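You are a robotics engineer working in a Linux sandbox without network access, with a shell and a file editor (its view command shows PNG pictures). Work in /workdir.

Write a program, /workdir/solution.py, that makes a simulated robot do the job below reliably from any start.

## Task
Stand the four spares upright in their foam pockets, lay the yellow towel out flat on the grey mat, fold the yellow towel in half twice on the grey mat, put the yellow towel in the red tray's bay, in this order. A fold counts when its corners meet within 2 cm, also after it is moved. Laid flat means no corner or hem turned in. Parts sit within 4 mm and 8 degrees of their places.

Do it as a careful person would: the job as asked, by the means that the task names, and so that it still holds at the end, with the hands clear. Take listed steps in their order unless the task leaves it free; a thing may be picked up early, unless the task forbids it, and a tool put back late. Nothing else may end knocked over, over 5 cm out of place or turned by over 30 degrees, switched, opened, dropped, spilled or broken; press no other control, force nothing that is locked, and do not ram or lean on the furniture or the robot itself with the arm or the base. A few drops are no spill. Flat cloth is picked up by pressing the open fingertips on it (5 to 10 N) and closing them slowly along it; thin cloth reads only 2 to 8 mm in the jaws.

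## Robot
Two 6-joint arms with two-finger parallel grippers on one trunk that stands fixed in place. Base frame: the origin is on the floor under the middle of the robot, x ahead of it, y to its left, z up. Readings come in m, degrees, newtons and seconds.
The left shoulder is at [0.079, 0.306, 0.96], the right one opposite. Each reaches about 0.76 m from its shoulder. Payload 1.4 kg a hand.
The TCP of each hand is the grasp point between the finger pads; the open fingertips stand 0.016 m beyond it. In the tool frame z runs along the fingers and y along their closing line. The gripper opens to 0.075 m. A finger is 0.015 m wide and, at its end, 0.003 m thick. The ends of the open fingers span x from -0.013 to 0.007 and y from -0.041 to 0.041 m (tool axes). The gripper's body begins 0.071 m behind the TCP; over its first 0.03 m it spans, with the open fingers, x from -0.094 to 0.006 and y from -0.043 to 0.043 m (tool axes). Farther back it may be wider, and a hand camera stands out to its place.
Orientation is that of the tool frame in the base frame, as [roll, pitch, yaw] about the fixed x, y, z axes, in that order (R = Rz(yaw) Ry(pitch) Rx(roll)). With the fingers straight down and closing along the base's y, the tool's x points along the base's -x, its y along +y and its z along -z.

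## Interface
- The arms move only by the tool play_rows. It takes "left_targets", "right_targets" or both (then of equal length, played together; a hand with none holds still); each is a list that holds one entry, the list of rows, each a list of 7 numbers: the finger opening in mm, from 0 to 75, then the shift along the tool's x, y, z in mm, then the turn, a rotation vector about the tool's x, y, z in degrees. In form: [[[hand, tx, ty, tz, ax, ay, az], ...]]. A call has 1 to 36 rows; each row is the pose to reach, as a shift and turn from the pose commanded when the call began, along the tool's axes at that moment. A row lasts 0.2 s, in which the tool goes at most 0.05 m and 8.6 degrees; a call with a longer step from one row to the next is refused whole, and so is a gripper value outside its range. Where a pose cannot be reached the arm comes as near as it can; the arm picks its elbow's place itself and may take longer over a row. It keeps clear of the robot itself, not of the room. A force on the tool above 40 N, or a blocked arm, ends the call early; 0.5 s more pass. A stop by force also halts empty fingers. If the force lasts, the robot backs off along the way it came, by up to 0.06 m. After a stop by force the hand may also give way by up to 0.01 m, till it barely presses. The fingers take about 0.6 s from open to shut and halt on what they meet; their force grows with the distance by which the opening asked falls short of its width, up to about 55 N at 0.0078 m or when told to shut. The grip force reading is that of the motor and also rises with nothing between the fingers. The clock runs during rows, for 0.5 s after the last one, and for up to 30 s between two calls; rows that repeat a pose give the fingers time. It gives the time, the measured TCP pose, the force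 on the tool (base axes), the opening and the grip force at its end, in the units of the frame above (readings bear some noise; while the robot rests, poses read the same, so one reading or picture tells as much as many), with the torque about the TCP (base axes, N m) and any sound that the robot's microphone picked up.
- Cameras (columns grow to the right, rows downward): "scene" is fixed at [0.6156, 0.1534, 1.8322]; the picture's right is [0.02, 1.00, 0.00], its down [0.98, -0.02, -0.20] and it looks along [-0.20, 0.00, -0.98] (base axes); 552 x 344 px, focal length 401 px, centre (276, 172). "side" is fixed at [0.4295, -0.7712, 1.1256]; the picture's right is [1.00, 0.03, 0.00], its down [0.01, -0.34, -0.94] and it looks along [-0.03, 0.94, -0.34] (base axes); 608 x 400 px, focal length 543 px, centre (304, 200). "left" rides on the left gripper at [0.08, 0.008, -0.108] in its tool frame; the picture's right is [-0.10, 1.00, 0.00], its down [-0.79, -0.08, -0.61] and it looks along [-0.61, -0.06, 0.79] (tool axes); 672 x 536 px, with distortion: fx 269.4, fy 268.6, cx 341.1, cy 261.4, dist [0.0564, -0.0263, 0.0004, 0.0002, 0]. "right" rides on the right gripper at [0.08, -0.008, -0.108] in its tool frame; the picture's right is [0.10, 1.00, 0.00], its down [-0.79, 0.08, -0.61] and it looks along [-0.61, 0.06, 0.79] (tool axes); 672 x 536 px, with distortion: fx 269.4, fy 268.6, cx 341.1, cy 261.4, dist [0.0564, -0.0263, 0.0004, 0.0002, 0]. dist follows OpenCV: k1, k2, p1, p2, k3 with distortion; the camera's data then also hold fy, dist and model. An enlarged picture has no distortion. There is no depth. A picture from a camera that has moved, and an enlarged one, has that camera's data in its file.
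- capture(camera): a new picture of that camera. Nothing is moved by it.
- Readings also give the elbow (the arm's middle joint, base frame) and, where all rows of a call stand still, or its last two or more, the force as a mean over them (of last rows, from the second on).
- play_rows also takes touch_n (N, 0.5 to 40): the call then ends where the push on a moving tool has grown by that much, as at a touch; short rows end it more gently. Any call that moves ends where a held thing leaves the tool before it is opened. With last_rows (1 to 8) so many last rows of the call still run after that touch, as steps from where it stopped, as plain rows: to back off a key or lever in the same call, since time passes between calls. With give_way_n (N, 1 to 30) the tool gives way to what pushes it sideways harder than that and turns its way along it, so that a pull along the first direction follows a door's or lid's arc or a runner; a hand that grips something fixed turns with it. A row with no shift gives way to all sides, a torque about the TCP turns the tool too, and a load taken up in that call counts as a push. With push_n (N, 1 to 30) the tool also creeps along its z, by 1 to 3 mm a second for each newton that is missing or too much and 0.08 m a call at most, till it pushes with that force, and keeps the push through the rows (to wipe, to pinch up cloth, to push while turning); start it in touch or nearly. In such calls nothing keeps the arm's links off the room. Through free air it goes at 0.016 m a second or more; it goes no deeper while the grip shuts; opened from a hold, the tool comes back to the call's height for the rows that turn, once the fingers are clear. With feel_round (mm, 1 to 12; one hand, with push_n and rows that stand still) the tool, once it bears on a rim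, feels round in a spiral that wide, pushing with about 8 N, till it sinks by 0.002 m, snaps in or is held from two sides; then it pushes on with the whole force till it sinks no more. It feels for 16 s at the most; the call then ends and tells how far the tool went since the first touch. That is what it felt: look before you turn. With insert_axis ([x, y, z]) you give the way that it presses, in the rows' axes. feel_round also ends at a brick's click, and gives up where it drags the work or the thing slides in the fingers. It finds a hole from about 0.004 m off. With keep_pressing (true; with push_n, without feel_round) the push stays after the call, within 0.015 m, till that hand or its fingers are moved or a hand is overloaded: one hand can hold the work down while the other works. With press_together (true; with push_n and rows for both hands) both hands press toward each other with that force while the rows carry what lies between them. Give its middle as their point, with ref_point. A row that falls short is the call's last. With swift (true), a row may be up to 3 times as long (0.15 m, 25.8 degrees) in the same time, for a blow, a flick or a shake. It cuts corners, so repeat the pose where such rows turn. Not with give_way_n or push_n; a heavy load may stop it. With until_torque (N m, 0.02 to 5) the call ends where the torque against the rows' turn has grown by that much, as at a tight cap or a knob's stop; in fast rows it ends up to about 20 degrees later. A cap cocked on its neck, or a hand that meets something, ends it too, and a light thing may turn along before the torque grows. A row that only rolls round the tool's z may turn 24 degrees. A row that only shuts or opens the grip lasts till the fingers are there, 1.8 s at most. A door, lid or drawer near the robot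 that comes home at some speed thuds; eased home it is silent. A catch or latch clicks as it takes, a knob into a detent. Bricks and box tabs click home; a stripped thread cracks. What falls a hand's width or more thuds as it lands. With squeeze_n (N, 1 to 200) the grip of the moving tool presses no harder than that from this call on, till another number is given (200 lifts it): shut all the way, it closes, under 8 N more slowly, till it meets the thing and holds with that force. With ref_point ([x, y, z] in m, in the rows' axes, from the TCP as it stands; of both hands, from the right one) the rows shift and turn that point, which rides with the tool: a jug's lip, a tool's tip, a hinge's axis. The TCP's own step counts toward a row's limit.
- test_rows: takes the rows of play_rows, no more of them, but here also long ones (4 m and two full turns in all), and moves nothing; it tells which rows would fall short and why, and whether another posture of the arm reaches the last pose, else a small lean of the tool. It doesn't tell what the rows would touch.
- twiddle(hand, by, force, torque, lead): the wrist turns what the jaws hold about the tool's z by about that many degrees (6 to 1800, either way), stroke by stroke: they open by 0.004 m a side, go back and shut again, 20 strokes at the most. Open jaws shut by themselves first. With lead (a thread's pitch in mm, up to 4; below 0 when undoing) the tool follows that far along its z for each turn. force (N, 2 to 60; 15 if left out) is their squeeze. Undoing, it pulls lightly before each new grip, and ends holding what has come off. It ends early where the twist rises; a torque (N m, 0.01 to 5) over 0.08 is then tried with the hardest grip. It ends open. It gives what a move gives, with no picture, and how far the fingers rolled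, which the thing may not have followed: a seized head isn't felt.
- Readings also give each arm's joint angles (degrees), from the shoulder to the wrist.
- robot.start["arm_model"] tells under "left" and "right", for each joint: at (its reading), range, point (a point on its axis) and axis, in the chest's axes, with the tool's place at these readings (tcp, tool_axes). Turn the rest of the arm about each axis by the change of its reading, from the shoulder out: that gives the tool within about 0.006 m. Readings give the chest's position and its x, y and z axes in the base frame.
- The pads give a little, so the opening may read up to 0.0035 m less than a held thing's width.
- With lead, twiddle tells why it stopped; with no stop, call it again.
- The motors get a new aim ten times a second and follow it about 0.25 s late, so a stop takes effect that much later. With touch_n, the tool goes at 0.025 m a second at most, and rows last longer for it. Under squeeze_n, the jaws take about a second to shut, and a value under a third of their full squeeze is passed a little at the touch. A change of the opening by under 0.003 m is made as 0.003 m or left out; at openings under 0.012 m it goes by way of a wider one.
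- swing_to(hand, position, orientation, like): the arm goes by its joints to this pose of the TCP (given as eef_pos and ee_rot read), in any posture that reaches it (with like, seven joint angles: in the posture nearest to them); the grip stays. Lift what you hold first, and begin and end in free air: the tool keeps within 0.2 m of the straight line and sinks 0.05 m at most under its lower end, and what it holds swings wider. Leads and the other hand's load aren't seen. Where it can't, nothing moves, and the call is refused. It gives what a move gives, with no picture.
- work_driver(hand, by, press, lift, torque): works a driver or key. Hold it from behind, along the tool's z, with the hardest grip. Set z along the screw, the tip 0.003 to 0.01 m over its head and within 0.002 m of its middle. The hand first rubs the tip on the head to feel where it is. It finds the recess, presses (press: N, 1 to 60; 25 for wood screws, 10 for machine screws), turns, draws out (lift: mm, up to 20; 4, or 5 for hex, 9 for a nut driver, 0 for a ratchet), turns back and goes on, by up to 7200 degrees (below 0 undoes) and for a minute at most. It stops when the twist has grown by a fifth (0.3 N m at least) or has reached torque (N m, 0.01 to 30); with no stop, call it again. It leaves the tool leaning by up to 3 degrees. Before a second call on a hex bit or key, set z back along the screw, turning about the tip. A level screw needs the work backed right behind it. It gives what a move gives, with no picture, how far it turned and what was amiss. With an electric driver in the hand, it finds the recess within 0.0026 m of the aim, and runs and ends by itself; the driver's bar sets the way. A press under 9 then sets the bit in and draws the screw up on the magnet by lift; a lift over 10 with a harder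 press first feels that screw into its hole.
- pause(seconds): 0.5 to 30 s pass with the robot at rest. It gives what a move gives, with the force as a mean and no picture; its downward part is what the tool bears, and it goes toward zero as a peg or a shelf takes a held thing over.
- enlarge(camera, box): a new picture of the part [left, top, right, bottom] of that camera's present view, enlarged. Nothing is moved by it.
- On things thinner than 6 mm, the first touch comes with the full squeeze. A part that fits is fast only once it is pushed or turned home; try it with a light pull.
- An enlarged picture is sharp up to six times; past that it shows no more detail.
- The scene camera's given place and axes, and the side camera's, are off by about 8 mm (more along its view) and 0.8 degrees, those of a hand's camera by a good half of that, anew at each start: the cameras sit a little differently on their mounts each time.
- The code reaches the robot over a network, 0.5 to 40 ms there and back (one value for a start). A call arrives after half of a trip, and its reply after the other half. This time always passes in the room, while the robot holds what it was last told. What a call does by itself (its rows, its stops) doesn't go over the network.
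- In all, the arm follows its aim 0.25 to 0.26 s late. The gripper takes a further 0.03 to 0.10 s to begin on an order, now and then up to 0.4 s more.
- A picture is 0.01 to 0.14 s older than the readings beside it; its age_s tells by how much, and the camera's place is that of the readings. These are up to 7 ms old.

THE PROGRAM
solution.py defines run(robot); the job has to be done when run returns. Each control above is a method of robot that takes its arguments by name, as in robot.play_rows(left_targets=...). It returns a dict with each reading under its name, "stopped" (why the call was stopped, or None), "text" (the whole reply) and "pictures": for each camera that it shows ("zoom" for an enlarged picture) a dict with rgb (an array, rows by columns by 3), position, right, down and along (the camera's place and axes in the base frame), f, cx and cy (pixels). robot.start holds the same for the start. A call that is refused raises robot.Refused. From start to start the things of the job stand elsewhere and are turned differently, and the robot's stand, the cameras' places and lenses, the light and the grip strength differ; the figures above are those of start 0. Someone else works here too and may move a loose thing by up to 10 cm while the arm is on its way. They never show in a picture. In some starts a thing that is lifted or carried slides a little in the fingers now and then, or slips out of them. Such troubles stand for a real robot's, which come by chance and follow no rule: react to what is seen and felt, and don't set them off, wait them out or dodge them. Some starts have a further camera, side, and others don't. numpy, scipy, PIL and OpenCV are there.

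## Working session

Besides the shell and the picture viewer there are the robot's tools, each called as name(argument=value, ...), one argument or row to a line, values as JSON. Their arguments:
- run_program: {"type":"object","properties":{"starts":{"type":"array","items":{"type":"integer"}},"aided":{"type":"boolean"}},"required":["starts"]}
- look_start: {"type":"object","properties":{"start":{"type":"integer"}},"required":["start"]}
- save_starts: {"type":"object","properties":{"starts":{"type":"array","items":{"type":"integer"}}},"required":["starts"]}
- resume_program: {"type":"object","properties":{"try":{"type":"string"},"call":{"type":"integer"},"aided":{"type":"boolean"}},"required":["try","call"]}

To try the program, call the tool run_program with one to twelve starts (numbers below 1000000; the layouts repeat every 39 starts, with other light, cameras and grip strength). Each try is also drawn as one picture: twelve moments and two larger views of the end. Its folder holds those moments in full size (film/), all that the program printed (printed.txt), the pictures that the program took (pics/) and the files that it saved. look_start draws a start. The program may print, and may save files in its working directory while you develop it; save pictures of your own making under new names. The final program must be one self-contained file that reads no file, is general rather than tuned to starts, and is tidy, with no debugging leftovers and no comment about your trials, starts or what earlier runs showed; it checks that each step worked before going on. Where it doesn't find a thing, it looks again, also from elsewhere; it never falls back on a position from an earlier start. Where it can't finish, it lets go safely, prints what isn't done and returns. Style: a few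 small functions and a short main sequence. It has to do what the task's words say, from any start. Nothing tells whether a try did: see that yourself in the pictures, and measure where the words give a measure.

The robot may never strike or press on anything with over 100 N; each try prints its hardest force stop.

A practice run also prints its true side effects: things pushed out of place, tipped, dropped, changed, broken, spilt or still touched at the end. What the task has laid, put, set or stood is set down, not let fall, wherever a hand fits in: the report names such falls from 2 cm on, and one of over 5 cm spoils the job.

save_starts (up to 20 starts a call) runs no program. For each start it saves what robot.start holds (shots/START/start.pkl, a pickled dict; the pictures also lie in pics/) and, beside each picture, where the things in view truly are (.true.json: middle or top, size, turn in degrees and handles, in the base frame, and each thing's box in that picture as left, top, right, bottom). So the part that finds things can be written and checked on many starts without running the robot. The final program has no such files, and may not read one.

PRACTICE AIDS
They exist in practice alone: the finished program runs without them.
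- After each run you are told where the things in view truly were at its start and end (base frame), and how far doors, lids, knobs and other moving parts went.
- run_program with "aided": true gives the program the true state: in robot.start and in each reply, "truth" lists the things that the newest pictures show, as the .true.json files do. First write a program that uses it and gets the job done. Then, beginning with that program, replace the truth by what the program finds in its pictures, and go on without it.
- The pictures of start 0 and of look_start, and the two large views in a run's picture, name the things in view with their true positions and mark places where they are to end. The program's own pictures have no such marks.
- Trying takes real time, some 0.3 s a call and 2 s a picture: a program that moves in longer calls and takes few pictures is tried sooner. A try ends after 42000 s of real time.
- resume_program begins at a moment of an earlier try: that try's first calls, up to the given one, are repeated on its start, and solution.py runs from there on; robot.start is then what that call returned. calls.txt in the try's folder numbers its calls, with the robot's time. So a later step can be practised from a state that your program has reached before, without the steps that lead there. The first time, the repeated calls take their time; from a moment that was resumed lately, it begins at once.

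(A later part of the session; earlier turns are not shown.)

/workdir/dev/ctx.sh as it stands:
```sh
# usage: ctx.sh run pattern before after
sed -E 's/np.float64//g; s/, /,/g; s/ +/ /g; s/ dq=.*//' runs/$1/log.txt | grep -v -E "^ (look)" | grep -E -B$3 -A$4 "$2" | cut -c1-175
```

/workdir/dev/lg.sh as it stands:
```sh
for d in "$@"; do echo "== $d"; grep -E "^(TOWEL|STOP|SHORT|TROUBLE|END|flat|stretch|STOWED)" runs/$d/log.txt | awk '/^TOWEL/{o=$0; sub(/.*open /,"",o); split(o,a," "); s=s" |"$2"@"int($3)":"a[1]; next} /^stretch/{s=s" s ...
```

run_program(
  starts=[39,40,41,42,44,46,48,49,52,53,58,61],
  aided=true,
)

```text
start 39: the program ran to its end; ended at 522 s after 308 calls; force stops 0; side effects: none; picture: runs/027_start39/film.png
truly, at the start (base frame, m): small solder reel middle [0.343, 0.429, 0.761], turned 60.0 degrees; flux jar middle [0.615, 0.39, 0.757], turned 69.0 degrees; crimp box middle [0.456, 0.547, 0.757], turned -122.0 degrees; white run capacitor middle [0.383, 0.524, 0.772], turned 54.0 degrees; yellow towel middle [0.476, 0.171, 0.758], its own corners [[0.492, 0.258, 0.738], [0.549, 0.165, 0.739], [0.512, 0.021, 0.738], [0.528, 0.234, 0.765]], 26% lying open; grey mat top [0.54, 0.185, 0.735], turned -90.0 degrees; red tray's bay top [0.557, -0.145, 0.739], turned -90.0 degrees; red call-out tray middle [0.515, -0.145, 0.75], turned -90.0 degrees; narrow spares board middle [0.495, 0.47, 0.739], turned -90.0 degrees
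truly, at the end (base frame, m): small solder reel middle [0.379, -0.061, 0.758], turned 6.0 degrees; flux jar middle [0.379, -0.115, 0.758], turned 59.0 degrees; crimp box middle [0.38, -0.173, 0.757], turned 90.0 degrees; white run capacitor middle [0.379, -0.227, 0.769], turned -20.0 degrees; yellow towel middle [0.399, 0.197, 0.742], its own corners [[0.475, 0.022, 0.749], [0.451, 0.006, 0.738], [0.47, 0.375, 0.738], [0.472, 0.382, 0.747]], 51% lying open; grey mat top [0.54, 0.185, 0.735], turned -90.0 degrees; red tray's bay top [0.556, -0.145, 0.739], turned -90.0 degrees; red call-out tray middle [0.514, -0.145, 0.75], turned -90.0 degrees
Not done: the towel does not lie folded in the bay.

start 40: the program ran to its end; ended at 597 s after 365 calls; force stops 0; side effects: none; picture: runs/027_start40/film.png
truly, at the start (base frame, m): small solder reel middle [0.298, 0.396, 0.761], turned -142.0 degrees; flux jar middle [0.591, 0.357, 0.757], turned -177.0 degrees; crimp box middle [0.485, 0.395, 0.76], turned -100.0 degrees; white run capacitor middle [0.586, 0.46, 0.772], turned -178.0 degrees; yellow towel middle [0.426, 0.121, 0.758], its own corners [[0.442, 0.208, 0.738], [0.499, 0.115, 0.739], [0.462, -0.029, 0.738], [0.478, 0.184, 0.765]], 26% lying open; grey mat top [0.49, 0.135, 0.735], turned -90.0 degrees; red tray's bay top [0.507, -0.195, 0.739], turned -90.0 degrees; red call-out tray middle [0.465, -0.195, 0.75], turned -90.0 degrees; narrow spares board middle [0.445, 0.432, 0.739], turned -88.0 degrees
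truly, at the end (base frame, m): small solder reel middle [0.33, -0.112, 0.758], turned 111.0 degrees; flux jar middle [0.329, -0.165, 0.758], turned -147.0 degrees; crimp box middle [0.331, -0.224, 0.757], turned 91.0 degrees; white run capacitor middle [0.329, -0.278, 0.769], turned 71.0 degrees; yellow towel middle [0.517, -0.192, 0.753], its own corners [[0.431, -0.123, 0.772], [0.433, -0.125, 0.779], [0.442, -0.131, 0.742], [0.445, -0.134, 0.747]], 26% lying open; grey mat top [0.49, 0.135, 0.735], turned -90.0 degrees; red tray's bay top [0.507, -0.196, 0.739], turned -90.0 degrees; red call-out tray middle [0.465, -0.196, 0.75], turned -90.0 degrees
Trying again: a move was stopped
Trying again: a move was stopped

start 41: the program ran to its end; ended at 530 s after 317 calls; force stops 0; side effects: none; picture: runs/027_start41/film.png
truly, at the start (base frame, m): small solder reel middle [0.307, 0.483, 0.761], turned 177.0 degrees; flux jar middle [0.338, 0.59, 0.757], turned -53.0 degrees; crimp box middle [0.485, 0.467, 0.76], turned 26.0 degrees; white run capacitor middle [0.479, 0.536, 0.772], turned -145.0 degrees; yellow towel middle [0.426, 0.221, 0.758], its own corners [[0.442, 0.308, 0.738], [0.499, 0.215, 0.739], [0.462, 0.071, 0.738], [0.478, 0.284, 0.765]], 26% lying open; grey mat top [0.49, 0.235, 0.735], turned -90.0 degrees; red tray's bay top [0.507, -0.095, 0.739], turned -90.0 degrees; red call-out tray middle [0.465, -0.095, 0.75], turned -90.0 degrees; narrow spares board middle [0.454, 0.516, 0.739], turned -87.0 degrees
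truly, at the end (base frame, m): small solder reel middle [0.328, -0.012, 0.758], turned 105.0 degrees; flux jar middle [0.329, -0.067, 0.758], turned 146.0 degrees; crimp box middle [0.33, -0.124, 0.757], turned 91.0 degrees; white run capacitor middle [0.33, -0.177, 0.769], turned 109.0 degrees; yellow towel middle [0.389, 0.325, 0.752], its own corners [[0.333, 0.283, 0.738], [0.408, 0.273, 0.742], [0.44, 0.246, 0.739], [0.385, 0.285, 0.737]], 30% lying open; grey mat top [0.49, 0.235, 0.735], turned -90.0 degrees; red tray's bay top [0.506, -0.095, 0.739], turned -90.0 degrees; red call-out tray middle [0.464, -0.095, 0.75], turned -90.0 degrees; insulating tape middle [0.7, -0.49, 0.969], turned 0.0 degrees; narrow spares board middle [0.454, 0.519, 0.739], turned -87.0 degrees
Trying again: no long side of the towel was found
Not done: the towel does not lie folded in the bay.

start 42: the program ran to its end; ended at 532 s after 329 calls; force stops 0; side effects: none; picture: runs/027_start42/film.png
truly, at the start (base frame, m): small solder reel middle [0.539, 0.468, 0.761], turned -106.0 degrees; flux jar middle [0.553, 0.398, 0.761], turned -51.0 degrees; crimp box middle [0.297, 0.384, 0.76], turned 148.0 degrees; white run capacitor middle [0.492, 0.336, 0.75], turned 5.0 degrees; yellow towel middle [0.426, 0.121, 0.758], its own corners [[0.442, 0.208, 0.738], [0.499, 0.115, 0.739], [0.462, -0.029, 0.738], [0.478, 0.184, 0.765]], 26% lying open; grey mat top [0.49, 0.135, 0.735], turned -90.0 degrees; red tray's bay top [0.507, -0.195, 0.739], turned -90.0 degrees; red call-out tray middle [0.465, -0.195, 0.75], turned -90.0 degrees; narrow spares board middle [0.441, 0.432, 0.739], turned -89.0 degrees; blue t-shirt middle [0.626, 0.617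, 0.781], its own corners (two of the hem, then the upper outer ends) [[0.669, 0.715, 0.737], [0.65, 0.683, 0.736], [0.586, 0.714, 0.766], [0.6, 0.713, 0.739]], the middle of its top edge [0.605, 0.558, 0.814], 12% lying open
truly, at the end (base frame, m): small solder reel middle [0.329, -0.108, 0.758], turned -72.0 degrees; flux jar middle [0.33, -0.163, 0.758], turned -107.0 degrees; crimp box middle [0.329, -0.222, 0.757], turned -90.0 degrees; white run capacitor middle [0.328, -0.274, 0.769], turned 83.0 degrees; yellow towel middle [0.364, 0.277, 0.747], its own corners [[0.439, 0.368, 0.75], [0.426, 0.354, 0.758], [0.426, 0.36, 0.738], [0.427, 0.364, 0.745]], 28% lying open; grey mat top [0.49, 0.135, 0.735], turned -90.0 degrees; red tray's bay top [0.507, -0.194, 0.739], turned -90.0 degrees; red call-out tray middle [0.465, -0.193, 0.75], turned -90.0 degrees; narrow spares board middle [0.441, 0.432, 0.739], turned -89.0 degrees
Not done: the towel does not lie folded in the bay.

start 44: the program ran to its end; ended at 524 s after 322 calls; force stops 0; side effects: none; picture: runs/027_start44/film.png
truly, at the start (base frame, m): small solder reel middle [0.292, 0.507, 0.761], turned -57.0 degrees; flux jar middle [0.33, 0.438, 0.761], turned -159.0 degrees; crimp box middle [0.475, 0.397, 0.76], turned -56.0 degrees; white run capacitor middle [0.261, 0.363, 0.75], turned 2.0 degrees; yellow towel middle [0.376, 0.171, 0.758], its own corners [[0.392, 0.258, 0.738], [0.449, 0.165, 0.739], [0.412, 0.021, 0.738], [0.428, 0.234, 0.765]], 26% lying open; grey mat top [0.44, 0.185, 0.735], turned -90.0 degrees; red tray's bay top [0.457, -0.145, 0.739], turned -90.0 degrees; red call-out tray middle [0.415, -0.145, 0.75], turned -90.0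 degrees; narrow spares board middle [0.391, 0.461, 0.739], turned -91.0 degrees
truly, at the end (base frame, m): small solder reel middle [0.28, -0.06, 0.758], turned -165.0 degrees; flux jar middle [0.279, -0.114, 0.758], turned 142.0 degrees; crimp box middle [0.28, -0.173, 0.757], turned 91.0 degrees; white run capacitor middle [0.279, -0.226, 0.769], turned -125.0 degrees; yellow towel middle [0.48, -0.138, 0.755], its own corners [[0.391, -0.074, 0.751], [0.396, -0.076, 0.758], [0.397, -0.085, 0.742], [0.393, -0.085, 0.747]], 25% lying open; grey mat top [0.44, 0.185, 0.735], turned -90.0 degrees; red tray's bay top [0.456, -0.144, 0.739], turned -90.0 degrees; red call-out tray middle [0.414, -0.144, 0.75], turned -90.0 degrees; narrow spares board middle [0.391, 0.461, 0.739], turned -91.0 degrees

start 46: the program ran to its end; ended at 538 s after 377 calls; force stops 0; side effects: none; picture: runs/027_start46/film.png
truly, at the start (base frame, m): small solder reel middle [0.651, 0.466, 0.761], turned 94.0 degrees; flux jar middle [0.463, 0.398, 0.761], turned -51.0 degrees; crimp box middle [0.562, 0.502, 0.76], turned -57.0 degrees; white run capacitor middle [0.497, 0.563, 0.75], turned 4.0 degrees; yellow towel middle [0.476, 0.171, 0.758], its own corners [[0.492, 0.258, 0.738], [0.549, 0.165, 0.739], [0.512, 0.021, 0.738], [0.528, 0.234, 0.765]], 26% lying open; grey mat top [0.54, 0.185, 0.735], turned -90.0 degrees; red tray's bay top [0.557, -0.145, 0.739], turned -90.0 degrees; narrow spares board middle [0.495, 0.458, 0.739], turned -85.0 degrees; red call-out tray middle [0.515, -0.145, 0.75], turned -90.0 degrees
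truly, at the end (base frame, m): small solder reel middle [0.379, -0.063, 0.758], turned 91.0 degrees; flux jar middle [0.379, -0.118, 0.758], turned -97.0 degrees; crimp box middle [0.375, 0.042, 0.749], turned -19.0 degrees; white run capacitor middle [0.518, 0.341, 0.75], turned 101.0 degrees; yellow towel middle [0.476, 0.171, 0.758], its own corners [[0.492, 0.258, 0.738], [0.549, 0.165, 0.739], [0.512, 0.021, 0.738], [0.528, 0.234, 0.765]], 26% lying open; grey mat top [0.54, 0.185, 0.735], turned -90.0 degrees; red tray's bay top [0.557, -0.146, 0.739], turned -90.0 degrees; red call-out tray middle [0.515, -0.146, 0.75], turned -90.0 degrees
Trying again: the crimp box did not get to its pocket
Trying again: the crimp box did not get to its pocket
Trying again: a move was stopped
Trying again: the capacitor is not where it was seen
Not done: the towel does not lie folded in the bay.

start 48: the program ran to its end; ended at 618 s after 371 calls; force stops 0; side effects: none; picture: runs/027_start48/film.png
truly, at the start (base frame, m): small solder reel middle [0.246, 0.474, 0.761], turned 13.0 degrees; flux jar middle [0.343, 0.463, 0.761], turned 143.0 degrees; crimp box middle [0.494, 0.369, 0.76], turned 7.0 degrees; white run capacitor middle [0.373, 0.39, 0.772], turned -50.0 degrees; yellow towel middle [0.326, 0.121, 0.758], its own corners [[0.342, 0.208, 0.738], [0.399, 0.115, 0.739], [0.362, -0.029, 0.738], [0.378, 0.184, 0.765]], 26% lying open; grey mat top [0.39, 0.135, 0.735], turned -90.0 degrees; red tray's bay top [0.407, -0.195, 0.739], turned -90.0 degrees; narrow spares board middle [0.339, 0.429, 0.739], turned -89.0 degrees; red call-out tray middle [0.365, -0.195, 0.75], turned -90.0 degrees
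truly, at the end (base frame, m): small solder reel middle [0.23, -0.111, 0.758], turned -110.0 degrees; flux jar middle [0.232, -0.166, 0.758], turned 57.0 degrees; crimp box middle [0.23, -0.224, 0.757], turned -89.0 degrees; white run capacitor middle [0.231, -0.278, 0.769], turned -175.0 degrees; yellow towel middle [0.519, 0.128, 0.745], its own corners [[0.564, 0.333, 0.768], [0.334, 0.219, 0.738], [0.627, 0.095, 0.743], [0.49, -0.02, 0.744]], 59% lying open; grey mat top [0.39, 0.135, 0.735], turned -90.0 degrees; red tray's bay top [0.408, -0.195, 0.739], turned -90.0 degrees; red call-out tray middle [0.366, -0.195, 0.75], turned -90.0 degrees; narrow spares board middle [0.339, 0.435, 0.739], turned -88.0 degrees; insulating tape middle [0.6, -0.59, 0.969], turned 0.0 degrees
Trying again: an arm cannot go there
Not done: the towel does not lie folded in the bay.

start 49: the program ran to its end; ended at 532 s after 329 calls; force stops 0; side effects: none; picture: runs/027_start49/film.png
truly, at the start (base frame, m): small solder reel middle [0.451, 0.344, 0.758], turned -106.0 degrees; flux jar middle [0.367, 0.457, 0.761], turned 106.0 degrees; crimp box middle [0.455, 0.458, 0.76], turned 73.0 degrees; white run capacitor middle [0.58, 0.474, 0.772], turned 99.0 degrees; yellow towel middle [0.476, 0.121, 0.758], its own corners [[0.492, 0.208, 0.738], [0.549, 0.115, 0.739], [0.512, -0.029, 0.738], [0.528, 0.184, 0.765]], 26% lying open; grey mat top [0.54, 0.135, 0.735], turned -90.0 degrees; red tray's bay top [0.557, -0.195, 0.739], turned -90.0 degrees; red call-out tray middle [0.515, -0.195, 0.75], turned -90.0 degrees; narrow spares board middle [0.495, 0.42, 0.739], turned -90.0 degrees
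truly, at the end (base frame, m): small solder reel middle [0.38, -0.11, 0.758], turned 125.0 degrees; flux jar middle [0.379, -0.164, 0.758], turned 58.0 degrees; crimp box middle [0.38, -0.223, 0.757], turned -89.0 degrees; white run capacitor middle [0.379, -0.277, 0.769], turned -21.0 degrees; yellow towel middle [0.405, 0.19, 0.752], its own corners [[0.398, 0.201, 0.738], [0.444, 0.101, 0.738], [0.469, 0.311, 0.79], [0.419, 0.137, 0.789]], 33% lying open; grey mat top [0.54, 0.135, 0.735], turned -90.0 degrees; red tray's bay top [0.557, -0.195, 0.739], turned -90.0 degrees; red call-out tray middle [0.515, -0.195, 0.75], turned -90.0 degrees
Trying again: no long side of the towel was found
Not done: the towel does not lie folded in the bay.

start 52: the program ran to its end; ended at 340 s after 255 calls; force stops 0; side effects: none; picture: runs/027_start52/film.png
truly, at the start (base frame, m): small solder reel middle [0.363, 0.382, 0.761], turned 0.0 degrees; flux jar middle [0.354, 0.32, 0.761], turned 161.0 degrees; crimp box middle [0.597, 0.293, 0.757], turned -68.0 degrees; white run capacitor middle [0.476, 0.473, 0.75], turned 4.0 degrees; yellow towel middle [0.476, 0.071, 0.758], its own corners [[0.492, 0.158, 0.738], [0.549, 0.065, 0.739], [0.512, -0.079, 0.738], [0.528, 0.134, 0.765]], 26% lying open; grey mat top [0.54, 0.085, 0.735], turned -90.0 degrees; red tray's bay top [0.557, -0.245, 0.739], turned -90.0 degrees; red call-out tray middle [0.515, -0.245, 0.75], turned -90.0 degrees; narrow spares board middle [0.502, 0.365, 0.739], turned -87.0 degrees
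truly, at the end (base frame, m): small solder reel middle [0.477, -0.244, 0.756], turned -37.0 degrees; flux jar middle [0.494, -0.29, 0.756], turned -164.0 degrees; crimp box middle [0.51, -0.355, 0.755], turned -67.0 degrees; white run capacitor middle [0.472, -0.338, 0.764], turned -119.0 degrees; yellow towel middle [0.476, 0.071, 0.757], its own corners [[0.492, 0.158, 0.738], [0.549, 0.065, 0.739], [0.512, -0.079, 0.738], [0.529, 0.134, 0.765]], 26% lying open; grey mat top [0.54, 0.085, 0.735], turned -90.0 degrees; red tray's bay top [0.586, -0.3, 0.739], turned -74.0 degrees; red call-out tray middle [0.545, -0.311, 0.75], turned -74.0 degrees
Trying again: the foam is not where it was seen
Trying again: the foam is not where it was seen
Trying again: the capacitor is not where it was seen
Trying again: the capacitor cannot be taken where it lies
Trying again: the capacitor cannot be taken where it lies
Trying again: the capacitor is not where it was seen
Not done: not all four spares stand in their pockets.
Not done: the towel does not lie folded in the bay.

start 53: the program ran to its end; ended at 666 s after 418 calls; force stops 0; side effects: none; picture: runs/027_start53/film.png
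truly, at the start (base frame, m): small solder reel middle [0.343, 0.455, 0.761], turned 37.0 degrees; flux jar middle [0.229, 0.564, 0.761], turned 179.0 degrees; crimp box middle [0.297, 0.59, 0.758], turned -174.0 degrees; white run capacitor middle [0.459, 0.476, 0.772], turned -3.0 degrees; yellow towel middle [0.326, 0.221, 0.758], its own corners [[0.342, 0.308, 0.738], [0.399, 0.215, 0.739], [0.362, 0.071, 0.738], [0.378, 0.284, 0.765]], 26% lying open; grey mat top [0.39, 0.235, 0.735], turned -90.0 degrees; red tray's bay top [0.407, -0.095, 0.739], turned -90.0 degrees; red call-out tray middle [0.365, -0.095, 0.75], turned -90.0 degrees; narrow spares board middle [0.369, 0.518, 0.739], turned -88.0 degrees
truly, at the end (base frame, m): small solder reel middle [0.229, -0.012, 0.758], turned -139.0 degrees; flux jar middle [0.229, -0.065, 0.758], turned 14.0 degrees; crimp box middle [0.23, -0.124, 0.757], turned 91.0 degrees; white run capacitor middle [0.23, -0.177, 0.769], turned -86.0 degrees; yellow towel middle [0.417, -0.091, 0.751], its own corners [[0.324, -0.028, 0.755], [0.328, -0.034, 0.761], [0.334, -0.028, 0.742], [0.321, -0.035, 0.748]], 25% lying open; grey mat top [0.39, 0.235, 0.735], turned -90.0 degrees; red tray's bay top [0.406, -0.095, 0.739], turned -90.0 degrees; insulating tape middle [0.6, -0.49, 0.969], turned 0.0 degrees; red call-out tray middle [0.364, -0.095, 0.75], turned -90.0 degrees; narrow spares board middle [0.369, 0.519, 0.739], turned -88.0 degrees; insulating tape middle [0.6, -0.57, 0.969], turned 0.0 degrees
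Trying again: the crimp box is not where it was seen
Trying again: a move was stopped
Trying again: a move was stopped

start 58: the program ran to its end; ended at 733 s after 432 calls; force stops 0; side effects: none; picture: runs/027_start58/film.png
truly, at the start (base frame, m): small solder reel middle [0.441, 0.374, 0.761], turned -160.0 degrees; flux jar middle [0.205, 0.498, 0.757], turned 9.0 degrees; crimp box middle [0.275, 0.359, 0.76], turned 126.0 degrees; white run capacitor middle [0.436, 0.461, 0.772], turned -180.0 degrees; yellow towel middle [0.326, 0.121, 0.758], its own corners [[0.342, 0.208, 0.738], [0.399, 0.115, 0.739], [0.362, -0.029, 0.738], [0.378, 0.184, 0.765]], 26% lying open; grey mat top [0.39, 0.135, 0.735], turned -90.0 degrees; red tray's bay top [0.407, -0.195, 0.739], turned -90.0 degrees; red call-out tray middle [0.365, -0.195, 0.75], turned -90.0 degrees; narrow spares board middle [0.344, 0.423, 0.739], turned -88.0 degrees; blue t-shirt middle [0.526, 0.617, 0.781], its own corners (two of the hem, then the upper outer ends) [[0.569, 0.715, 0.737], [0.55, 0.683, 0.736], [0.486, 0.714, 0.766], [0.5, 0.713, 0.739]], the middle of its top edge [0.505, 0.558, 0.814], 12% lying open
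truly, at the end (base frame, m): small solder reel middle [0.232, -0.11, 0.758], turned 103.0 degrees; flux jar middle [0.231, -0.164, 0.758], turned -128.0 degrees; crimp box middle [0.231, -0.223, 0.757], turned 91.0 degrees; white run capacitor middle [0.232, -0.277, 0.769], turned 64.0 degrees; yellow towel middle [0.425, 0.163, 0.738], its own corners [[0.57, 0.34, 0.746], [0.303, 0.353, 0.74], [0.277, -0.018, 0.738], [0.554, -0.026, 0.742]], 99% lying open; grey mat top [0.39, 0.135, 0.735], turned -90.0 degrees; red tray's bay top [0.409, -0.195, 0.739], turned -90.0 degrees; red call-out tray middle [0.367, -0.195, 0.75], turned -90.0 degrees; narrow spares board middle [0.344, 0.423, 0.739], turned -88.0 degrees; insulating tape middle [0.6, -0.59, 0.969], turned 0.0 degrees
Trying again: the capacitor is not where it was seen
Trying again: the capacitor is not where it was seen
Trying again: the capacitor is not where it was seen
Not done: the towel does not lie folded in the bay.

start 61: the program ran to its end; ended at 203 s after 162 calls; force stops 0; side effects: none; picture: runs/027_start61/film.png
truly, at the start (base frame, m): small solder reel middle [0.294, 0.522, 0.753], turned 2.0 degrees; flux jar middle [0.619, 0.377, 0.757], turned 75.0 degrees; crimp box middle [0.476, 0.364, 0.76], turned 167.0 degrees; white run capacitor middle [0.349, 0.403, 0.772], turned 56.0 degrees; yellow towel middle [0.426, 0.121, 0.758], its own corners [[0.442, 0.208, 0.738], [0.499, 0.115, 0.739], [0.462, -0.029, 0.738], [0.478, 0.184, 0.765]], 26% lying open; grey mat top [0.49, 0.135, 0.735], turned -90.0 degrees; red tray's bay top [0.507, -0.195, 0.739], turned -90.0 degrees; red call-out tray middle [0.465, -0.195, 0.75], turned -90.0 degrees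; narrow spares board middle [0.445, 0.42, 0.739], turned -90.0 degrees; blue t-shirt middle [0.626, 0.617, 0.781], its own corners (two of the hem, then the upper outer ends) [[0.669, 0.715, 0.737], [0.65, 0.683, 0.736], [0.586, 0.714, 0.766], [0.6, 0.713, 0.739]], the middle of its top edge [0.605, 0.558, 0.814], 12% lying open
truly, at the end (base frame, m): small solder reel middle [0.327, 0.085, 0.752], turned -81.0 degrees; flux jar middle [0.329, -0.168, 0.758], turned 10.0 degrees; crimp box middle [0.329, -0.224, 0.757], turned 91.0 degrees; white run capacitor middle [0.349, 0.403, 0.772], turned 56.0 degrees; yellow towel middle [0.426, 0.121, 0.757], its own corners [[0.442, 0.208, 0.738], [0.499, 0.115, 0.739], [0.462, -0.029, 0.738], [0.478, 0.184, 0.765]], 26% lying open; grey mat top [0.49, 0.135, 0.735], turned -90.0 degrees; red tray's bay top [0.507, -0.196, 0.739], turned -90.0 degrees; red call-out tray middle [0.465, -0.196, 0.75], turned -90.0 degrees; narrow spares board middle [0.445, 0.42, 0.739], turned -90.0 degrees
Trying again: a move was stopped
Trying again: an arm cannot go there
Trying again: an arm cannot go there
Trying again: an arm cannot go there
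Trying again: an arm cannot go there
Trying again: an arm cannot go there
Trying again: an arm cannot go there
Trying again: an arm cannot go there
Trying again: an arm cannot go there
Trying again: an arm cannot go there
Trying again: an arm cannot go there
Trying again: an arm cannot go there
Trying again: an arm cannot go there
Trying again: an arm cannot go there
Trying again: an arm cannot go there
Trying again: an arm cannot go there
Trying again: an arm cannot go there
Trying again: an arm cannot go there
Not done: not all four spares stand in their pockets.
Not done: the towel does not lie folded in the bay.
```

```bash
cd /workdir && sh dev/lg.sh $(cd runs; ls -d 027_*)
```

```text
== 027_start39
 |83@241:0.26 |86@268:0.35 span0.462 |88@300:0.41 |89@305:0.49 span0.339 |91@346:0.91 span0.349 |95@392:0.99 span0.337 |99@438:0.97 span0.35 |103@482:0.99 |110@520:0.51 <END Thu Dec 31 03:03:51 2026>
== 027_start40
 <STOP 157.8 stopped in row 9 (left hand): the held thing left> <TROUBLE 160.7 a move was stopped> |93@271:0.26 <STOP 290.9 stopped in row 11 (left hand): the held thing lef> <TROUBLE 290.9 a move was stopped> |96@295:0.31 |99@322:0.35 span0.433 |101@351:0.45 |102@356:0.58 span0.331 |104@394:0.98 span0.347 |108@433:0.99 span0.343 |112@471:0.98 |119@507:0.53 |125@538:0.26 |128@558:0.26 |134@595:0.26 <END Thu Dec 31 03:10:48 2026>
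== 027_start41
 |83@235:0.26 |86@265:0.34 |87@274:0.41 span0.469 |89@305:0.5 |90@311:0.57 span0.349 |92@345:0.98 span0.349 |96@386:1.0 |103@424:0.52 |109@453:0.28 |113@484:0.24 |114@493:0.29 <TROUBLE no second corner> |115@502:0.22 |116@511:0.3 <TROUBLE no second corner> <TROUBLE 511.6 no long side of the towel was found> |117@528:0.3 <END Thu Dec 31 03:07:19 2026>
== 027_start42
 |87@250:0.26 |90@276:0.37 span0.344 |92@319:0.58 |95@355:0.5 span0.47 |97@386:0.41 |98@392:0.49 span0.342 |100@425:0.97 span0.343 |104@464:1.0 |111@499:0.53 |117@530:0.28 <END Thu Dec 31 03:06:28 2026>
== 027_start44
 |83@257:0.26 |86@283:0.32 span0.421 |88@314:0.48 |89@319:0.55 span0.296 |91@360:0.92 span0.348 |95@398:1.0 |102@435:0.52 |108@465:0.27 |111@485:0.27 |117@522:0.25 <END Thu Dec 31 03:05:39 2026>
== 027_start46
 <TROUBLE 183.8 the crimp box did not get to its pocket> <TROUBLE 350.4 the crimp box did not get to its pocket> <STOP 429.6 stopped in row 5 (left hand): the held thing left> <TROUBLE 433.4 a move was stopped> <TROUBLE 528.7 the capacitor is not where it was seen> |185@534:0.26 <END Thu Dec 31 02:47:37 2026>
== 027_start48
 <SHORT 248.3 None ["row 6 (row 6: the arm would meet the robo> <TROUBLE 252.4 an arm cannot go there> |94@279:0.26 |97@310:0.34 <TROUBLE the hand did not get to the towel's hem> |99@326:0.34 span0.43 |101@359:0.46 |102@366:0.61 span0.324 |104@404:0.94 span0.354 |108@443:1.0 |115@479:0.53 |121@509:0.29 |125@538:0.43 span0.406 |127@569:0.54 |128@575:0.61 span0.367 |130@616:0.59 <END Thu Dec 31 03:18:27 2026>
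== 027_start49
 |98@274:0.26 |101@297:0.36 span0.429 |103@328:0.46 |104@333:0.55 span0.302 |106@370:0.99 |113@409:0.51 |119@439:0.28 |123@467:0.32 <SHORT 471.7 None ['row 20 (row 20: the arm would meet the ot> <TROUBLE an arm cannot go there> |124@476:0.32 <SHORT 482.2 None ['row 21 (row 21: the arm would meet the ot> <TROUBLE an arm cannot go there> <TROUBLE no second corner> |125@495:0.4 <SHORT 501.2 None ['row 22 (row 22: the arm would meet the ot> <TROUBLE an arm cannot go there> |126@504:0.4 <SHORT 510.7 None ['row 22 (row 22: the arm would meet the ot> <TROUBLE an arm cannot go there> <TROUBLE no second corner> <TROUBLE 510.7 no long side of the towel was found> |127@530:0.33 <END Thu Dec 31 03:04:53 2026>
== 027_start52
 <TROUBLE 73.3 the foam is not where it was seen> <TROUBLE 278.0 the foam is not where it was seen> <TROUBLE 291.9 the capacitor is not where it was seen> <TROUBLE 298.6 the capacitor cannot be taken where it lies> <TROUBLE 312.7 the capacitor cannot be taken where it lies> <TROUBLE 328.5 the capacitor is not where it was seen> <END Thu Dec 31 02:37:15 2026>
== 027_start53
 <TROUBLE 28.3 the crimp box is not where it was seen> <STOP 50.4 stopped in row 22 (left hand): the held thing left> <TROUBLE 53.7 a move was stopped> <STOP 160.9 stopped in row 7 (right hand): the held thing lef> <TROUBLE 163.4 a move was stopped> |150@421:0.26 |153@452:0.34 <TROUBLE the towel is not where it was seen> |155@461:0.34 span0.459 |157@494:0.58 |158@501:0.59 span0.354 |160@540:1.0 |167@578:0.53 |173@608:0.27 |176@627:0.28 |180@664:0.25 <END Thu Dec 31 03:11:19 2026>
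== 027_start58
 <TROUBLE 226.3 the capacitor is not where it was seen> <TROUBLE 242.1 the capacitor is not where it was seen> <TROUBLE 252.1 the capacitor is not where it was seen> |110@282:0.26 |113@312:0.43 span0.438 |115@342:0.49 |116@347:0.62 span0.343 |118@385:0.97 span0.349 |122@424:0.99 span0.325 |126@461:0.98 |133@497:0.5 |138@524:0.31 |139@533:0.47 span0.389 |141@570:0.35 span0.465 |143@607:0.45 |144@612:0.45 span0.331 |146@650:0.85 span0.343 |150@688:0.99 span0.347 |154@731:0.99 <END Thu Dec 31 03:28:32 2026>
== 027_start61
 <STOP 141.0 stopped in row 5 (left hand): the arm was blocked> <TROUBLE 143.3 a move was stopped> <SHORT 176.0 None ["row 14 (row 14: the arm would meet the ro> <TROUBLE 176.0 an arm cannot go there> <SHORT 177.5 None ["row 1 (row 1: the arm would meet the robo> <TROUBLE 177.5 an arm cannot go there> <SHORT 179.0 None ["row 1 (row 1: the arm would meet the robo> <TROUBLE 179.0 an arm cannot go there> <SHORT 180.5 None ["row 1 (row 1: the arm would meet the robo> <TROUBLE 180.5 an arm cannot go there> <SHORT 182.1 None ["row 1 (row 1: the arm would meet the robo> <TROUBLE 182.1 an arm cannot go there> <SHORT 183.6 None ["row 1 (row 1: the arm would meet the robo> <TROUBLE 183.6 an arm cannot go there> <SHORT 185.1 None ["row 1 (row 1: the arm would meet the robo> <TROUBLE 185.1 an arm cannot go there> <SHORT 186.7 None ["row 1 (row 1: the arm would meet the robo> <TROUBLE 186.7 an arm cannot go there> <SHORT 188.2 None ["row 1 (row 1: the arm would meet the robo> <TROUBLE 188.2 an arm cannot go there> <SHORT 189.7 None ["row 1 (row 1: the arm would meet the robo> <TROUBLE 189.7 an arm cannot go there> <SHORT 191.3 None ["row 1 (row 1: the arm would meet the robo> <TROUBLE 191.3 an arm cannot go there> <SHORT 192.8 None ["row 1 (row 1: the arm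 would meet the robo> <TROUBLE 192.8 an arm cannot go there> <SHORT 194.4 None ["row 1 (row 1: the arm would meet the robo> <TROUBLE 194.4 an arm cannot go there> <SHORT 195.9 None ["row 1 (row 1: the arm would meet the robo> <TROUBLE 195.9 an arm cannot go there> <SHORT 197.4 None ["row 1 (row 1: the arm would meet the robo> <TROUBLE 197.4 an arm cannot go there> <SHORT 199.0 None ["row 1 (row 1: the arm would meet the robo> <TROUBLE 199.0 an arm cannot go there> <SHORT 200.5 None ["row 1 (row 1: the arm would meet the robo> <TROUBLE 200.5 an arm cannot go there> <SHORT 203.0 None ["row 1 (row 1: the arm would meet the robo> <END Thu Dec 31 02:27:48 2026>
```

```bash
cd /workdir && for d in runs/027_*; do echo == $d; grep -E "^(STOP|SHORT|TROUBLE|STEP|TRIAL|RESULT|SPREAD|plan|MOVED)" $d/log.txt | cut -c1-150 | awk '/^plan/{printf "%s:%s:%s ", substr($3,1,3), $3=="left"||$3=="right"?$3:$4, $3=="left"||$3=="right"?$4:$5; next} /^TRIAL/{printf "[%s] ", $3; next} /^STEP/{printf "%s@%d ", $2,$3; next} {printf "\n%s\n", $0}' | grep -v '^$' | head -30; done
```

```text
== runs/027_start39
box:left:stand box:left:stand box:left:stand box:right:pocket box:right:pocket box:right:pocket [ok] jar:left:stand jar:left:stand jar:left:stand jar:right:pocket jar:right:pocket jar:right:pocket [ok] ree:left:stand ree:left:stand ree:left:stand ree:right:pocket ree:right:pocket ree:right:pocket [ok] lef:left:stand lef:left:stand lef:left:stand rig:right:pocket rig:right:pocket rig:right:pocket [ok] spread_towel@241 spread_towel@346 spread_towel@392 spread_towel@438 fold_away@482 
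SPREAD fold_away 113 [7, 29] {}
RESULT True False 520.5
== runs/027_start40
box:left:stand box:left:stand box:left:stand box:right:pocket box:right:pocket box:right:pocket [ok] jar:left:stand jar:left:stand jar:left:stand jar:right:pocket jar:right:pocket jar:right:pocket [ok] ree:left:stand ree:left:stand ree:left:stand 
STOP 157.8 stopped in row 9 (left hand): the held thing left the tool; the commanded pose is now the measured one []
TROUBLE 160.7 a move was stopped
ree:left:stand ree:left:stand ree:left:stand ree:right:pocket ree:right:pocket ree:right:pocket [ok] lef:left:stand lef:left:stand lef:left:stand rig:right:pocket rig:right:pocket rig:right:pocket [ok] spread_towel@271 
STOP 290.9 stopped in row 11 (left hand): the held thing left the tool; the commanded pose is now the measured one []
TROUBLE 290.9 a move was stopped
spread_towel@295 spread_towel@394 spread_towel@433 fold_away@471 
SPREAD fold_away 122 [5, 9] {}
fold_across@507 
SPREAD fold_across 127 [4, 4, 6, 9, 9, 13] {}
turn_bundle@538 
SPREAD turn_bundle 130 [4, 7, 8, 9, 10, 16] {}
stow@558 
SPREAD stow 136 [3, 4, 11, 14, 15, 18] {}
RESULT True True 595.9
== runs/027_start41
box:left:stand box:left:stand box:left:stand box:right:pocket box:right:pocket box:right:pocket [ok] jar:left:stand jar:left:stand jar:left:stand jar:right:pocket jar:right:pocket jar:right:pocket [ok] ree:left:stand ree:left:stand ree:left:stand ree:right:pocket ree:right:pocket ree:right:pocket [ok] lef:left:stand lef:left:stand lef:left:stand rig:right:pocket rig:right:pocket rig:right:pocket [ok] spread_towel@235 spread_towel@345 fold_away@386 
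SPREAD fold_away 106 [4, 5] {}
fold_across@424 
SPREAD fold_across 111 [3, 13, 13, 14, 16, 16] {}
spread_towel@453 
TROUBLE no second corner
TROUBLE no second corner
TROUBLE 511.6 no long side of the towel was found
RESULT True False 528.2
== runs/027_start42
box:left:stand box:left:stand box:left:stand box:right:pocket box:right:pocket box:right:pocket [ok] jar:left:stand jar:left:stand jar:left:stand jar:right:pocket jar:right:pocket jar:right:pocket [ok] ree:left:stand ree:left:stand ree:left:stand ree:right:pocket ree:right:pocket ree:right:pocket [ok] lef:left:stand lef:left:stand lef:left:stand rig:right:pocket rig:right:pocket rig:right:pocket [BAD] rig:right:pocket [ok] spread_towel@250 spread_towel@319 spread_towel@425 fold_away@464 
SPREAD fold_away 114 [7, 7] {}
fold_across@499 
SPREAD fold_across 119 [4, 6, 10, 13, 15, 19] {}
RESULT True False 530.1
== runs/027_start44
box:left:stand box:left:stand box:left:stand box:right:pocket box:right:pocket box:right:pocket [ok] jar:left:stand jar:left:stand jar:left:stand jar:right:pocket jar:right:pocket jar:right:pocket [ok] ree:left:stand ree:left:stand ree:left:stand ree:right:pocket ree:right:pocket ree:right:pocket [ok] lef:left:stand lef:left:stand lef:left:stand rig:right:pocket rig:right:pocket rig:right:pocket [ok] spread_towel@257 spread_towel@360 fold_away@398 
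SPREAD fold_away 105 [2, 5] {}
fold_across@435 
SPREAD fold_across 110 [2, 8, 9, 9, 10, 13] {}
turn_bundle@465 
SPREAD turn_bundle 113 [2, 8, 9, 9, 10, 11] {}
stow@485 
SPREAD stow 119 [4, 5, 9, 9, 11, 13] {}
RESULT True True 522.2
== runs/027_start46
box:left:lay box:left:lay box:left:lay box:left:stand box:left:lay box:left:lay box:left:lay box:left:lay box:left:lay box:left:lay box:left:lay box:left:lay box:left:lay box:left:lay box:left:lay box:left:lay box:left:lay box:left:lay box:left:lay 
TROUBLE 183.8 the crimp box did not get to its pocket
box:left:lay box:left:lay box:left:lay box:left:lay box:left:lay box:left:lay box:left:lay box:left:lay box:left:lay box:left:lay box:left:lay box:left:lay box:left:lay box:left:lay box:left:lay box:left:lay box:left:lay box:left:lay box:left:lay 
TROUBLE 350.4 the crimp box did not get to its pocket
jar:left:stand jar:left:stand jar:left:stand jar:right:pocket jar:right:pocket jar:right:pocket [ok] ree:left:stand ree:left:stand ree:left:stand 
STOP 429.6 stopped in row 5 (left hand): the held thing left the tool; the commanded pose is now the measured one []
TROUBLE 433.4 a move was stopped
ree:left:stand ree:left:stand ree:left:stand ree:right:pocket ree:right:pocket ree:right:pocket [ok] lef:left:lay lef:left:lay lef:left:lay lef:left:stand 
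TROUBLE 528.7 the capacitor is not where it was seen
RESULT True False 534.3
== runs/027_start48
box:left:stand box:left:stand box:left:stand box:right:pocket box:right:pocket box:right:pocket [ok] jar:left:stand jar:left:stand jar:left:stand jar:right:pocket jar:right:pocket jar:right:pocket [ok] ree:left:stand ree:left:stand ree:left:stand ree:right:pocket ree:right:pocket ree:right:pocket [ok] lef:left:stand lef:left:stand lef:left:stand rig:right:pocket rig:right:pocket rig:right:pocket [ok] rig:right:pocket 
SHORT 248.3 None ["row 6 (row 6: the arm would meet the robot's body; short by 0.003 m and 8.0 degrees)"]
TROUBLE 252.4 an arm cannot go there
rig:right:pocket rig:right:pocket rig:right:pocket [ok] spread_towel@279 
TROUBLE the hand did not get to the towel's hem
spread_towel@404 fold_away@443 
SPREAD fold_away 118 [8, 9] {}
fold_across@479 
SPREAD fold_across 123 [5, 6, 6, 30, 34, 35] {}
spread_towel@509 
RESULT True False 616.9
== runs/027_start49
box:left:stand box:left:stand box:left:stand box:right:pocket box:right:pocket box:right:pocket [ok] jar:left:stand jar:left:stand jar:left:stand jar:right:pocket jar:right:pocket jar:right:pocket [ok] ree:left:stand ree:left:stand ree:left:stand ree:right:pocket ree:right:pocket ree:right:pocket [BAD] ree:right:pocket [ok] lef:left:stand lef:left:stand lef:left:stand rig:right:pocket rig:right:pocket rig:right:pocket [ok] rig:right:pocket rig:right:pocket rig:right:pocket [ok] spread_towel@274 fold_away@370 
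SPREAD fold_away 116 [4, 9] {}
fold_across@409 
SPREAD fold_across 121 [4, 7, 7, 17, 17, 21] {}
spread_towel@439 
SHORT 471.7 None ['row 20 (row 20: the arm would meet the other arm; short by 0.004 m and 1.0 degrees)']
TROUBLE an arm cannot go there
SHORT 482.2 None ['row 21 (row 21: the arm would meet the other arm; short by 0.004 m and 1.0 degrees)']
TROUBLE an arm cannot go there
TROUBLE no second corner
SHORT 501.2 None ['row 22 (row 22: the arm would meet the other arm; short by 0.022 m and 4.0 degrees)']
TROUBLE an arm cannot go there
SHORT 510.7 None ['row 22 (row 22: the arm would meet the other arm; short by 0.022 m and 4.0 degrees)']
TROUBLE an arm cannot go there
TROUBLE no second corner
TROUBLE 510.7 no long side of the towel was found
RESULT True False 530.5
== runs/027_start52
MOVED [np.float64(0.11645962732919254), np.float64(0.06060606060606061)]
box:left:stand box:left:stand box:left:stand box:right:pocket box:right:pocket box:right:pocket 
TROUBLE 73.3 the foam is not where it was seen
MOVED [np.float64(0.12888198757763975), np.float64(0.05627705627705628)]
box:right:pocket box:right:pocket box:right:pocket [ok] jar:left:stand jar:left:stand jar:left:stand jar:right:pocket jar:right:pocket jar:right:pocket [ok] ree:left:stand ree:left:stand ree:left:stand ree:right:pocket ree:right:pocket ree:right:pocket [ok] lef:left:lay lef:left:lay lef:left:lay rig:right:stand rig:right:stand rig:right:stand rig:right:pocket rig:right:pocket rig:right:pocket 
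TROUBLE 278.0 the foam is not where it was seen
MOVED [np.float64(0.2329192546583851), np.float64(0.030303030303030304)]
rig:right:pocket 
TROUBLE 291.9 the capacitor is not where it was seen
TROUBLE 298.6 the capacitor cannot be taken where it lies
rig:right:stand 
TROUBLE 312.7 the capacitor cannot be taken where it lies
rig:right:pocket 
TROUBLE 328.5 the capacitor is not where it was seen
RESULT False False 334.9
== runs/027_start53
box:left:lay 
TROUBLE 28.3 the crimp box is not where it was seen
box:left:stand box:left:stand box:left:stand 
STOP 50.4 stopped in row 22 (left hand): the held thing left the tool; the commanded pose is now the measured one []
TROUBLE 53.7 a move was stopped
jar:left:stand jar:left:stand jar:left:stand jar:right:pocket jar:right:pocket jar:right:pocket [ok] ree:left:stand ree:left:stand ree:left:stand ree:right:pocket ree:right:pocket ree:right:pocket 
STOP 160.9 stopped in row 7 (right hand): the held thing left the tool; the commanded pose is now the measured one []
TROUBLE 163.4 a move was stopped
ree:left:stand ree:right:stand ree:right:lay ree:left:lay ree:left:lay ree:left:lay ree:left:stand ree:left:stand ree:left:stand ree:left:stand ree:left:stand ree:left:stand ree:right:pocket ree:right:pocket ree:right:pocket [ok] lef:left:stand lef:left:stand lef:left:stand rig:right:pocket rig:right:pocket rig:right:pocket [ok] box:left:stand box:left:stand box:left:stand box:right:pocket box:right:pocket box:right:pocket [ok] spread_towel@421 
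TROUBLE the towel is not where it was seen
fold_away@540 
SPREAD fold_away 170 [1, 9] {}
fold_across@578 
SPREAD fold_across 175 [4, 8, 9, 10, 11, 16] {}
turn_bundle@608 
SPREAD turn_bundle 178 [5, 8, 8, 11, 11, 15] {}
stow@627 
SPREAD stow 182 [7, 7, 8, 8, 10, 15] {}
RESULT True True 664.0
== runs/027_start58
box:left:stand box:left:stand box:left:stand box:right:pocket box:right:pocket box:right:pocket [ok] jar:left:stand jar:left:stand jar:left:stand jar:right:pocket jar:right:pocket jar:right:pocket [ok] ree:left:stand ree:left:stand ree:left:stand ree:right:pocket ree:right:pocket ree:right:pocket [ok] lef:left:stand lef:left:stand lef:left:stand rig:right:pocket 
TROUBLE 226.3 the capacitor is not where it was seen
rig:right:pocket rig:right:pocket 
TROUBLE 242.1 the capacitor is not where it was seen
rig:right:pocket 
TROUBLE 252.1 the capacitor is not where it was seen
rig:right:pocket rig:right:pocket rig:right:pocket [ok] spread_towel@282 spread_towel@385 spread_towel@424 fold_away@461 
SPREAD fold_away 136 [4, 9] {}
spread_towel@497 spread_towel@650 spread_towel@688 
RESULT True False 731.2
== runs/027_start61
box:left:stand box:left:stand box:left:stand box:right:pocket box:right:pocket box:right:pocket [ok] jar:left:stand jar:left:stand jar:left:stand jar:right:pocket jar:right:pocket jar:right:pocket [ok] ree:left:stand ree:left:stand 
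STOP 141.0 stopped in row 5 (left hand): the arm was blocked; the commanded pose is now the measured one []
TROUBLE 143.3 a move was stopped
ree:left:stand ree:left:stand ree:left:stand ree:right:pocket 
SHORT 176.0 None ["row 14 (row 14: the arm would meet the robot's body; short by 0.011 m and 3.0 degrees)"]
TROUBLE 176.0 an arm cannot go there
SHORT 177.5 None ["row 1 (row 1: the arm would meet the robot's body; short by 0.024 m and 7.0 degrees)"]
TROUBLE 177.5 an arm cannot go there
SHORT 179.0 None ["row 1 (row 1: the arm would meet the robot's body; short by 0.023 m and 6.0 degrees)"]
TROUBLE 179.0 an arm cannot go there
SHORT 180.5 None ["row 1 (row 1: the arm would meet the robot's body; short by 0.022 m and 6.0 degrees)"]
TROUBLE 180.5 an arm cannot go there
SHORT 182.1 None ["row 1 (row 1: the arm would meet the robot's body; short by 0.025 m and 6.0 degrees)"]
TROUBLE 182.1 an arm cannot go there
SHORT 183.6 None ["row 1 (row 1: the arm would meet the robot's body; short by 0.024 m and 6.0 degrees)"]
TROUBLE 183.6 an arm cannot go there
SHORT 185.1 None ["row 1 (row 1: the arm would meet the robot's body; short by 0.025 m and 6.0 degrees)"]
TROUBLE 185.1 an arm cannot go there
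SHORT 186.7 None ["row 1 (row 1: the arm would meet the robot's body; short by 0.022 m and 6.0 degrees)"]
TROUBLE 186.7 an arm cannot go there
SHORT 188.2 None ["row 1 (row 1: the arm would meet the robot's body; short by 0.025 m and 6.0 degrees)"]
TROUBLE 188.2 an arm cannot go there
SHORT 189.7 None ["row 1 (row 1: the arm would meet the robot's body; short by 0.026 m and 6.0 degrees)"]
TROUBLE 189.7 an arm cannot go there
SHORT 191.3 None ["row 1 (row 1: the arm would meet the robot's body; short by 0.024 m and 6.0 degrees)"]
TROUBLE 191.3 an arm cannot go there
SHORT 192.8 None ["row 1 (row 1: the arm would meet the robot's body; short by 0.025 m and 7.0 degrees)"]
TROUBLE 192.8 an arm cannot go there
SHORT 194.4 None ["row 1 (row 1: the arm would meet the robot's body; short by 0.024 m and 6.0 degrees)"]
TROUBLE 194.4 an arm cannot go there
```

```bash
cd /workdir && sh dev/ctx.sh 027_start61 "^STOP 141" 14 40
```

```text
 hold 1.53 [-1. -0.3 -0.1] [-0.2 -0.8 0.1] 0.0405
SPARE hold flux jar t=130.2 at [ 0.346 -0.179 0.757] tilt 1.0 seat [ 0.8 0.1 -0.9] False | true tilt 0 foot 0.741 err [ 0.6 2. -1.3]
 line 0.68 foam [-0.1 0.8 0.2]
TRIAL jar ok true 0.741 0 sq 30 dirtool 171 dirout 8 n 3 dz 2.6 off [ 0.8 -0.7 -1.1] tilt 0.8 yaw -75.5 slip 0.9
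 grip 131.6 [(0.0495,0.0)] None
 t=133.2 right p=[ 0.3421 -0.1809 0.8082] e=[0.6 0.4 1.6] r=[ 0.2 -0.3 0.1] tilt=1 F=[ 0.1 0.3 -2.2] w=0.0495 g=0.0
plan solder reel left stand price 0.43 tries 1 pick tilt 23 place tilt 56 open 0.020 [0.3382 0.0683 0.752 ]
 t=136.1 right p=[ 0.2726 -0.3583 0.9829] e=[ 0.1 -1.7 2.9] r=[-0.7 -0.6 -0.1] tilt=1 F=[-0.1 1. -0.8] w=0.0495 g=0.0
 t=138.9 left p=[0.2985 0.507 0.8 ] e=[-3.6 -0.9 1.3] r=[ 0.4 0.3 -0.6] tilt=22 F=[-0.2 0.6 1.1] w=0.0547 g=0.1
 view 53 left
 view 54 near
 find solder reel [0.3022 0.507 0.7542] [(0,-0.53),(34,-0.61),(58,-0.18),(90,1.41),(83,0.79)]
SPARE approach solder reel t=138.9 at [0.304 0.508 0.752] tilt 89.7 seat [-40.9 633.9 -6. ] False | true tilt 90 foot 0.728 err [ 0.6 0.2 -1. ]
plan solder reel left stand price 0.75 tries 1 pick tilt 33 place tilt 56 open 0.020 [0.3382 0.0683 0.752 ]
STOP 141.0 stopped in row 5 (left hand): the arm was blocked; the commanded pose is now the measured one []
 grip 141.7 [(0.0649,0.0)] None
 t=143.3 left p=[0.3045 0.5086 0.8106] e=[-0.3 0.1 1.6] r=[ 0.1 0.3 -0.1] tilt=33 F=[ 0.3 -1.2 -1.7] w=0.0649 g=0.1
TROUBLE 143.3 a move was stopped
 t=146.0 left p=[0.1113 0.5145 0.9844] e=[-1.1 0.9 4.4] r=[ 1.1 -0.3 0.6] tilt=1 F=[1.3 3.1 1.4] w=0.0649 g=0.0
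 view 55 zoom
 view 56 zoom
survey foam [-0.7 -1.1 0. ] 0.69
 view 57 zoom
 find solder reel [0.3037 0.5084 0.752 ] [(0,-0.28),(40,-0.43),(40,-0.0),(90,0.78),(83,0.91)]
 view 58 zoom
 view 59 zoom
 find solder reel [0.3015 0.4763 0.761 ] [(0,-0.26),(49,0.44),(46,0.35),(90,-0.18),(61,0.61)]
 view 60 zoom
 view 61 zoom
 view 62 zoom
 find capacitor [0.358 0.3905 0.7661] [(0,1.72),(0,1.67),(0,1.61),(90,-0.19),(90,-0.36),(74,-0.06),(106,-0.2),(179,0.99)]
SPARE survey crimp box t=146.0 at [ 0.346 -0.239 0.757] tilt 0.0 seat [0.7 1.1 0. ] True | true tilt 0 foot 0.741 err [ 0.2 -1.5 0. ]
SPARE survey flux jar t=146.0 at [ 0.345 -0.181 0.758] tilt 0.0 seat [0.7 1.1 0. ] True | true tilt 0 foot 0.741 err [ 0.1 0.5 -0.3]
SPARE survey solder reel t=146.0 at [0.304 0.506 0.754] tilt 83.1 seat [-40.2 633.8 -3.6] False | true tilt 90 foot 0.728 err [ 0.8 -2.4 1.4]
SPARE survey capacitor t=146.0 at [0.358 0.39 0.766] tilt 0.3 seat [ 11.9 684.4 0. ] False | true tilt 0 foot 0.744 err [-1.4 0.7 -3. ]
plan solder reel left stand price 0.49 tries 1 pick tilt 27 place tilt 56 open 0.020 [0.3382 0.0683 0.752 ]
 t=152.3 left p=[0.2977 0.5053 0.7993] e=[-6.2 -1. 0.4] r=[ 0.5 0.6 -0.7] tilt=26 F=[-0.8 -0.3 1.6] w=0.0559 g=0.0
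 view 63 left
 view 64 near
 find solder reel [0.3039 0.5058 0.7544] [(0,-0.65),(35,-0.73),(52,-0.31),(90,1.45),(90,1.42)]
SPARE approach solder reel t=152.3 at [0.304 0.509 0.753] tilt 90.1 seat [-40.2 636.6 -5.2] False | true tilt 90 foot 0.728 err [ 0.7 0.4 -0.2]
plan solder reel left stand price 0.71 tries 1 pick tilt 34 place tilt 56 open 0.020 [0.3382 0.0683 0.752 ]
 t=154.5 left p=[0.3008 0.5093 0.7498] e=[-3.1 0.8 2.5] r=[ 0.4 0.8 -0.4] tilt=33 F=[-2.3 -4.8 2.7] w=0.0559 g=0.0
 grip 156.3 [(0.0352,25.8)] None
 t=157.6 left p=[0.2992 0.5092 0.7685] e=[-2.4 0.2 -3.7] r=[ 0.5 0.2 -0. ] tilt=33 F=[ 2.4 2.4 -2.8] w=0.0352 g=25.9
 view 65 left
 view 66 near
 hold 1.55 [-1.3 -0.6 4.4] [-0.6 -0.2 0.8] 0.0352
SPARE hold solder reel t=157.6 at [0.298 0.507 0.766] tilt 89.7 seat [-45.7 635. 8.3] False | true tilt 90 foot 0.746 err [ 2.3 -0.1 -4.7]
plan solder reel left stand price 0.00 tries 1 pick tilt 33 place tilt 56 open 0.021 [0.3382 0.0683 0.752 ]
 t=165.6 left p=[0.3312 0.0715 0.8337] e=[-6.2 1.6 -6.2] r=[ 1.5 1.2 -0.1] tilt=54 F=[ 2.8 -0.6 -2. ] w=0.035 g=31.7
 view 67 left
 view 68 near
 hold 1.54 [ 0.7 -0.2 -2.7] [ 0.3 -0.6 -0.4] 0.035
SPARE hold solder reel t=165.6 at [0.329 0.07 0.834] tilt 1.4 seat [-15.6 197.8 75.6] False | true tilt 2 foot 0.817 err [ 2.9 -3.6 -0.4]
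```

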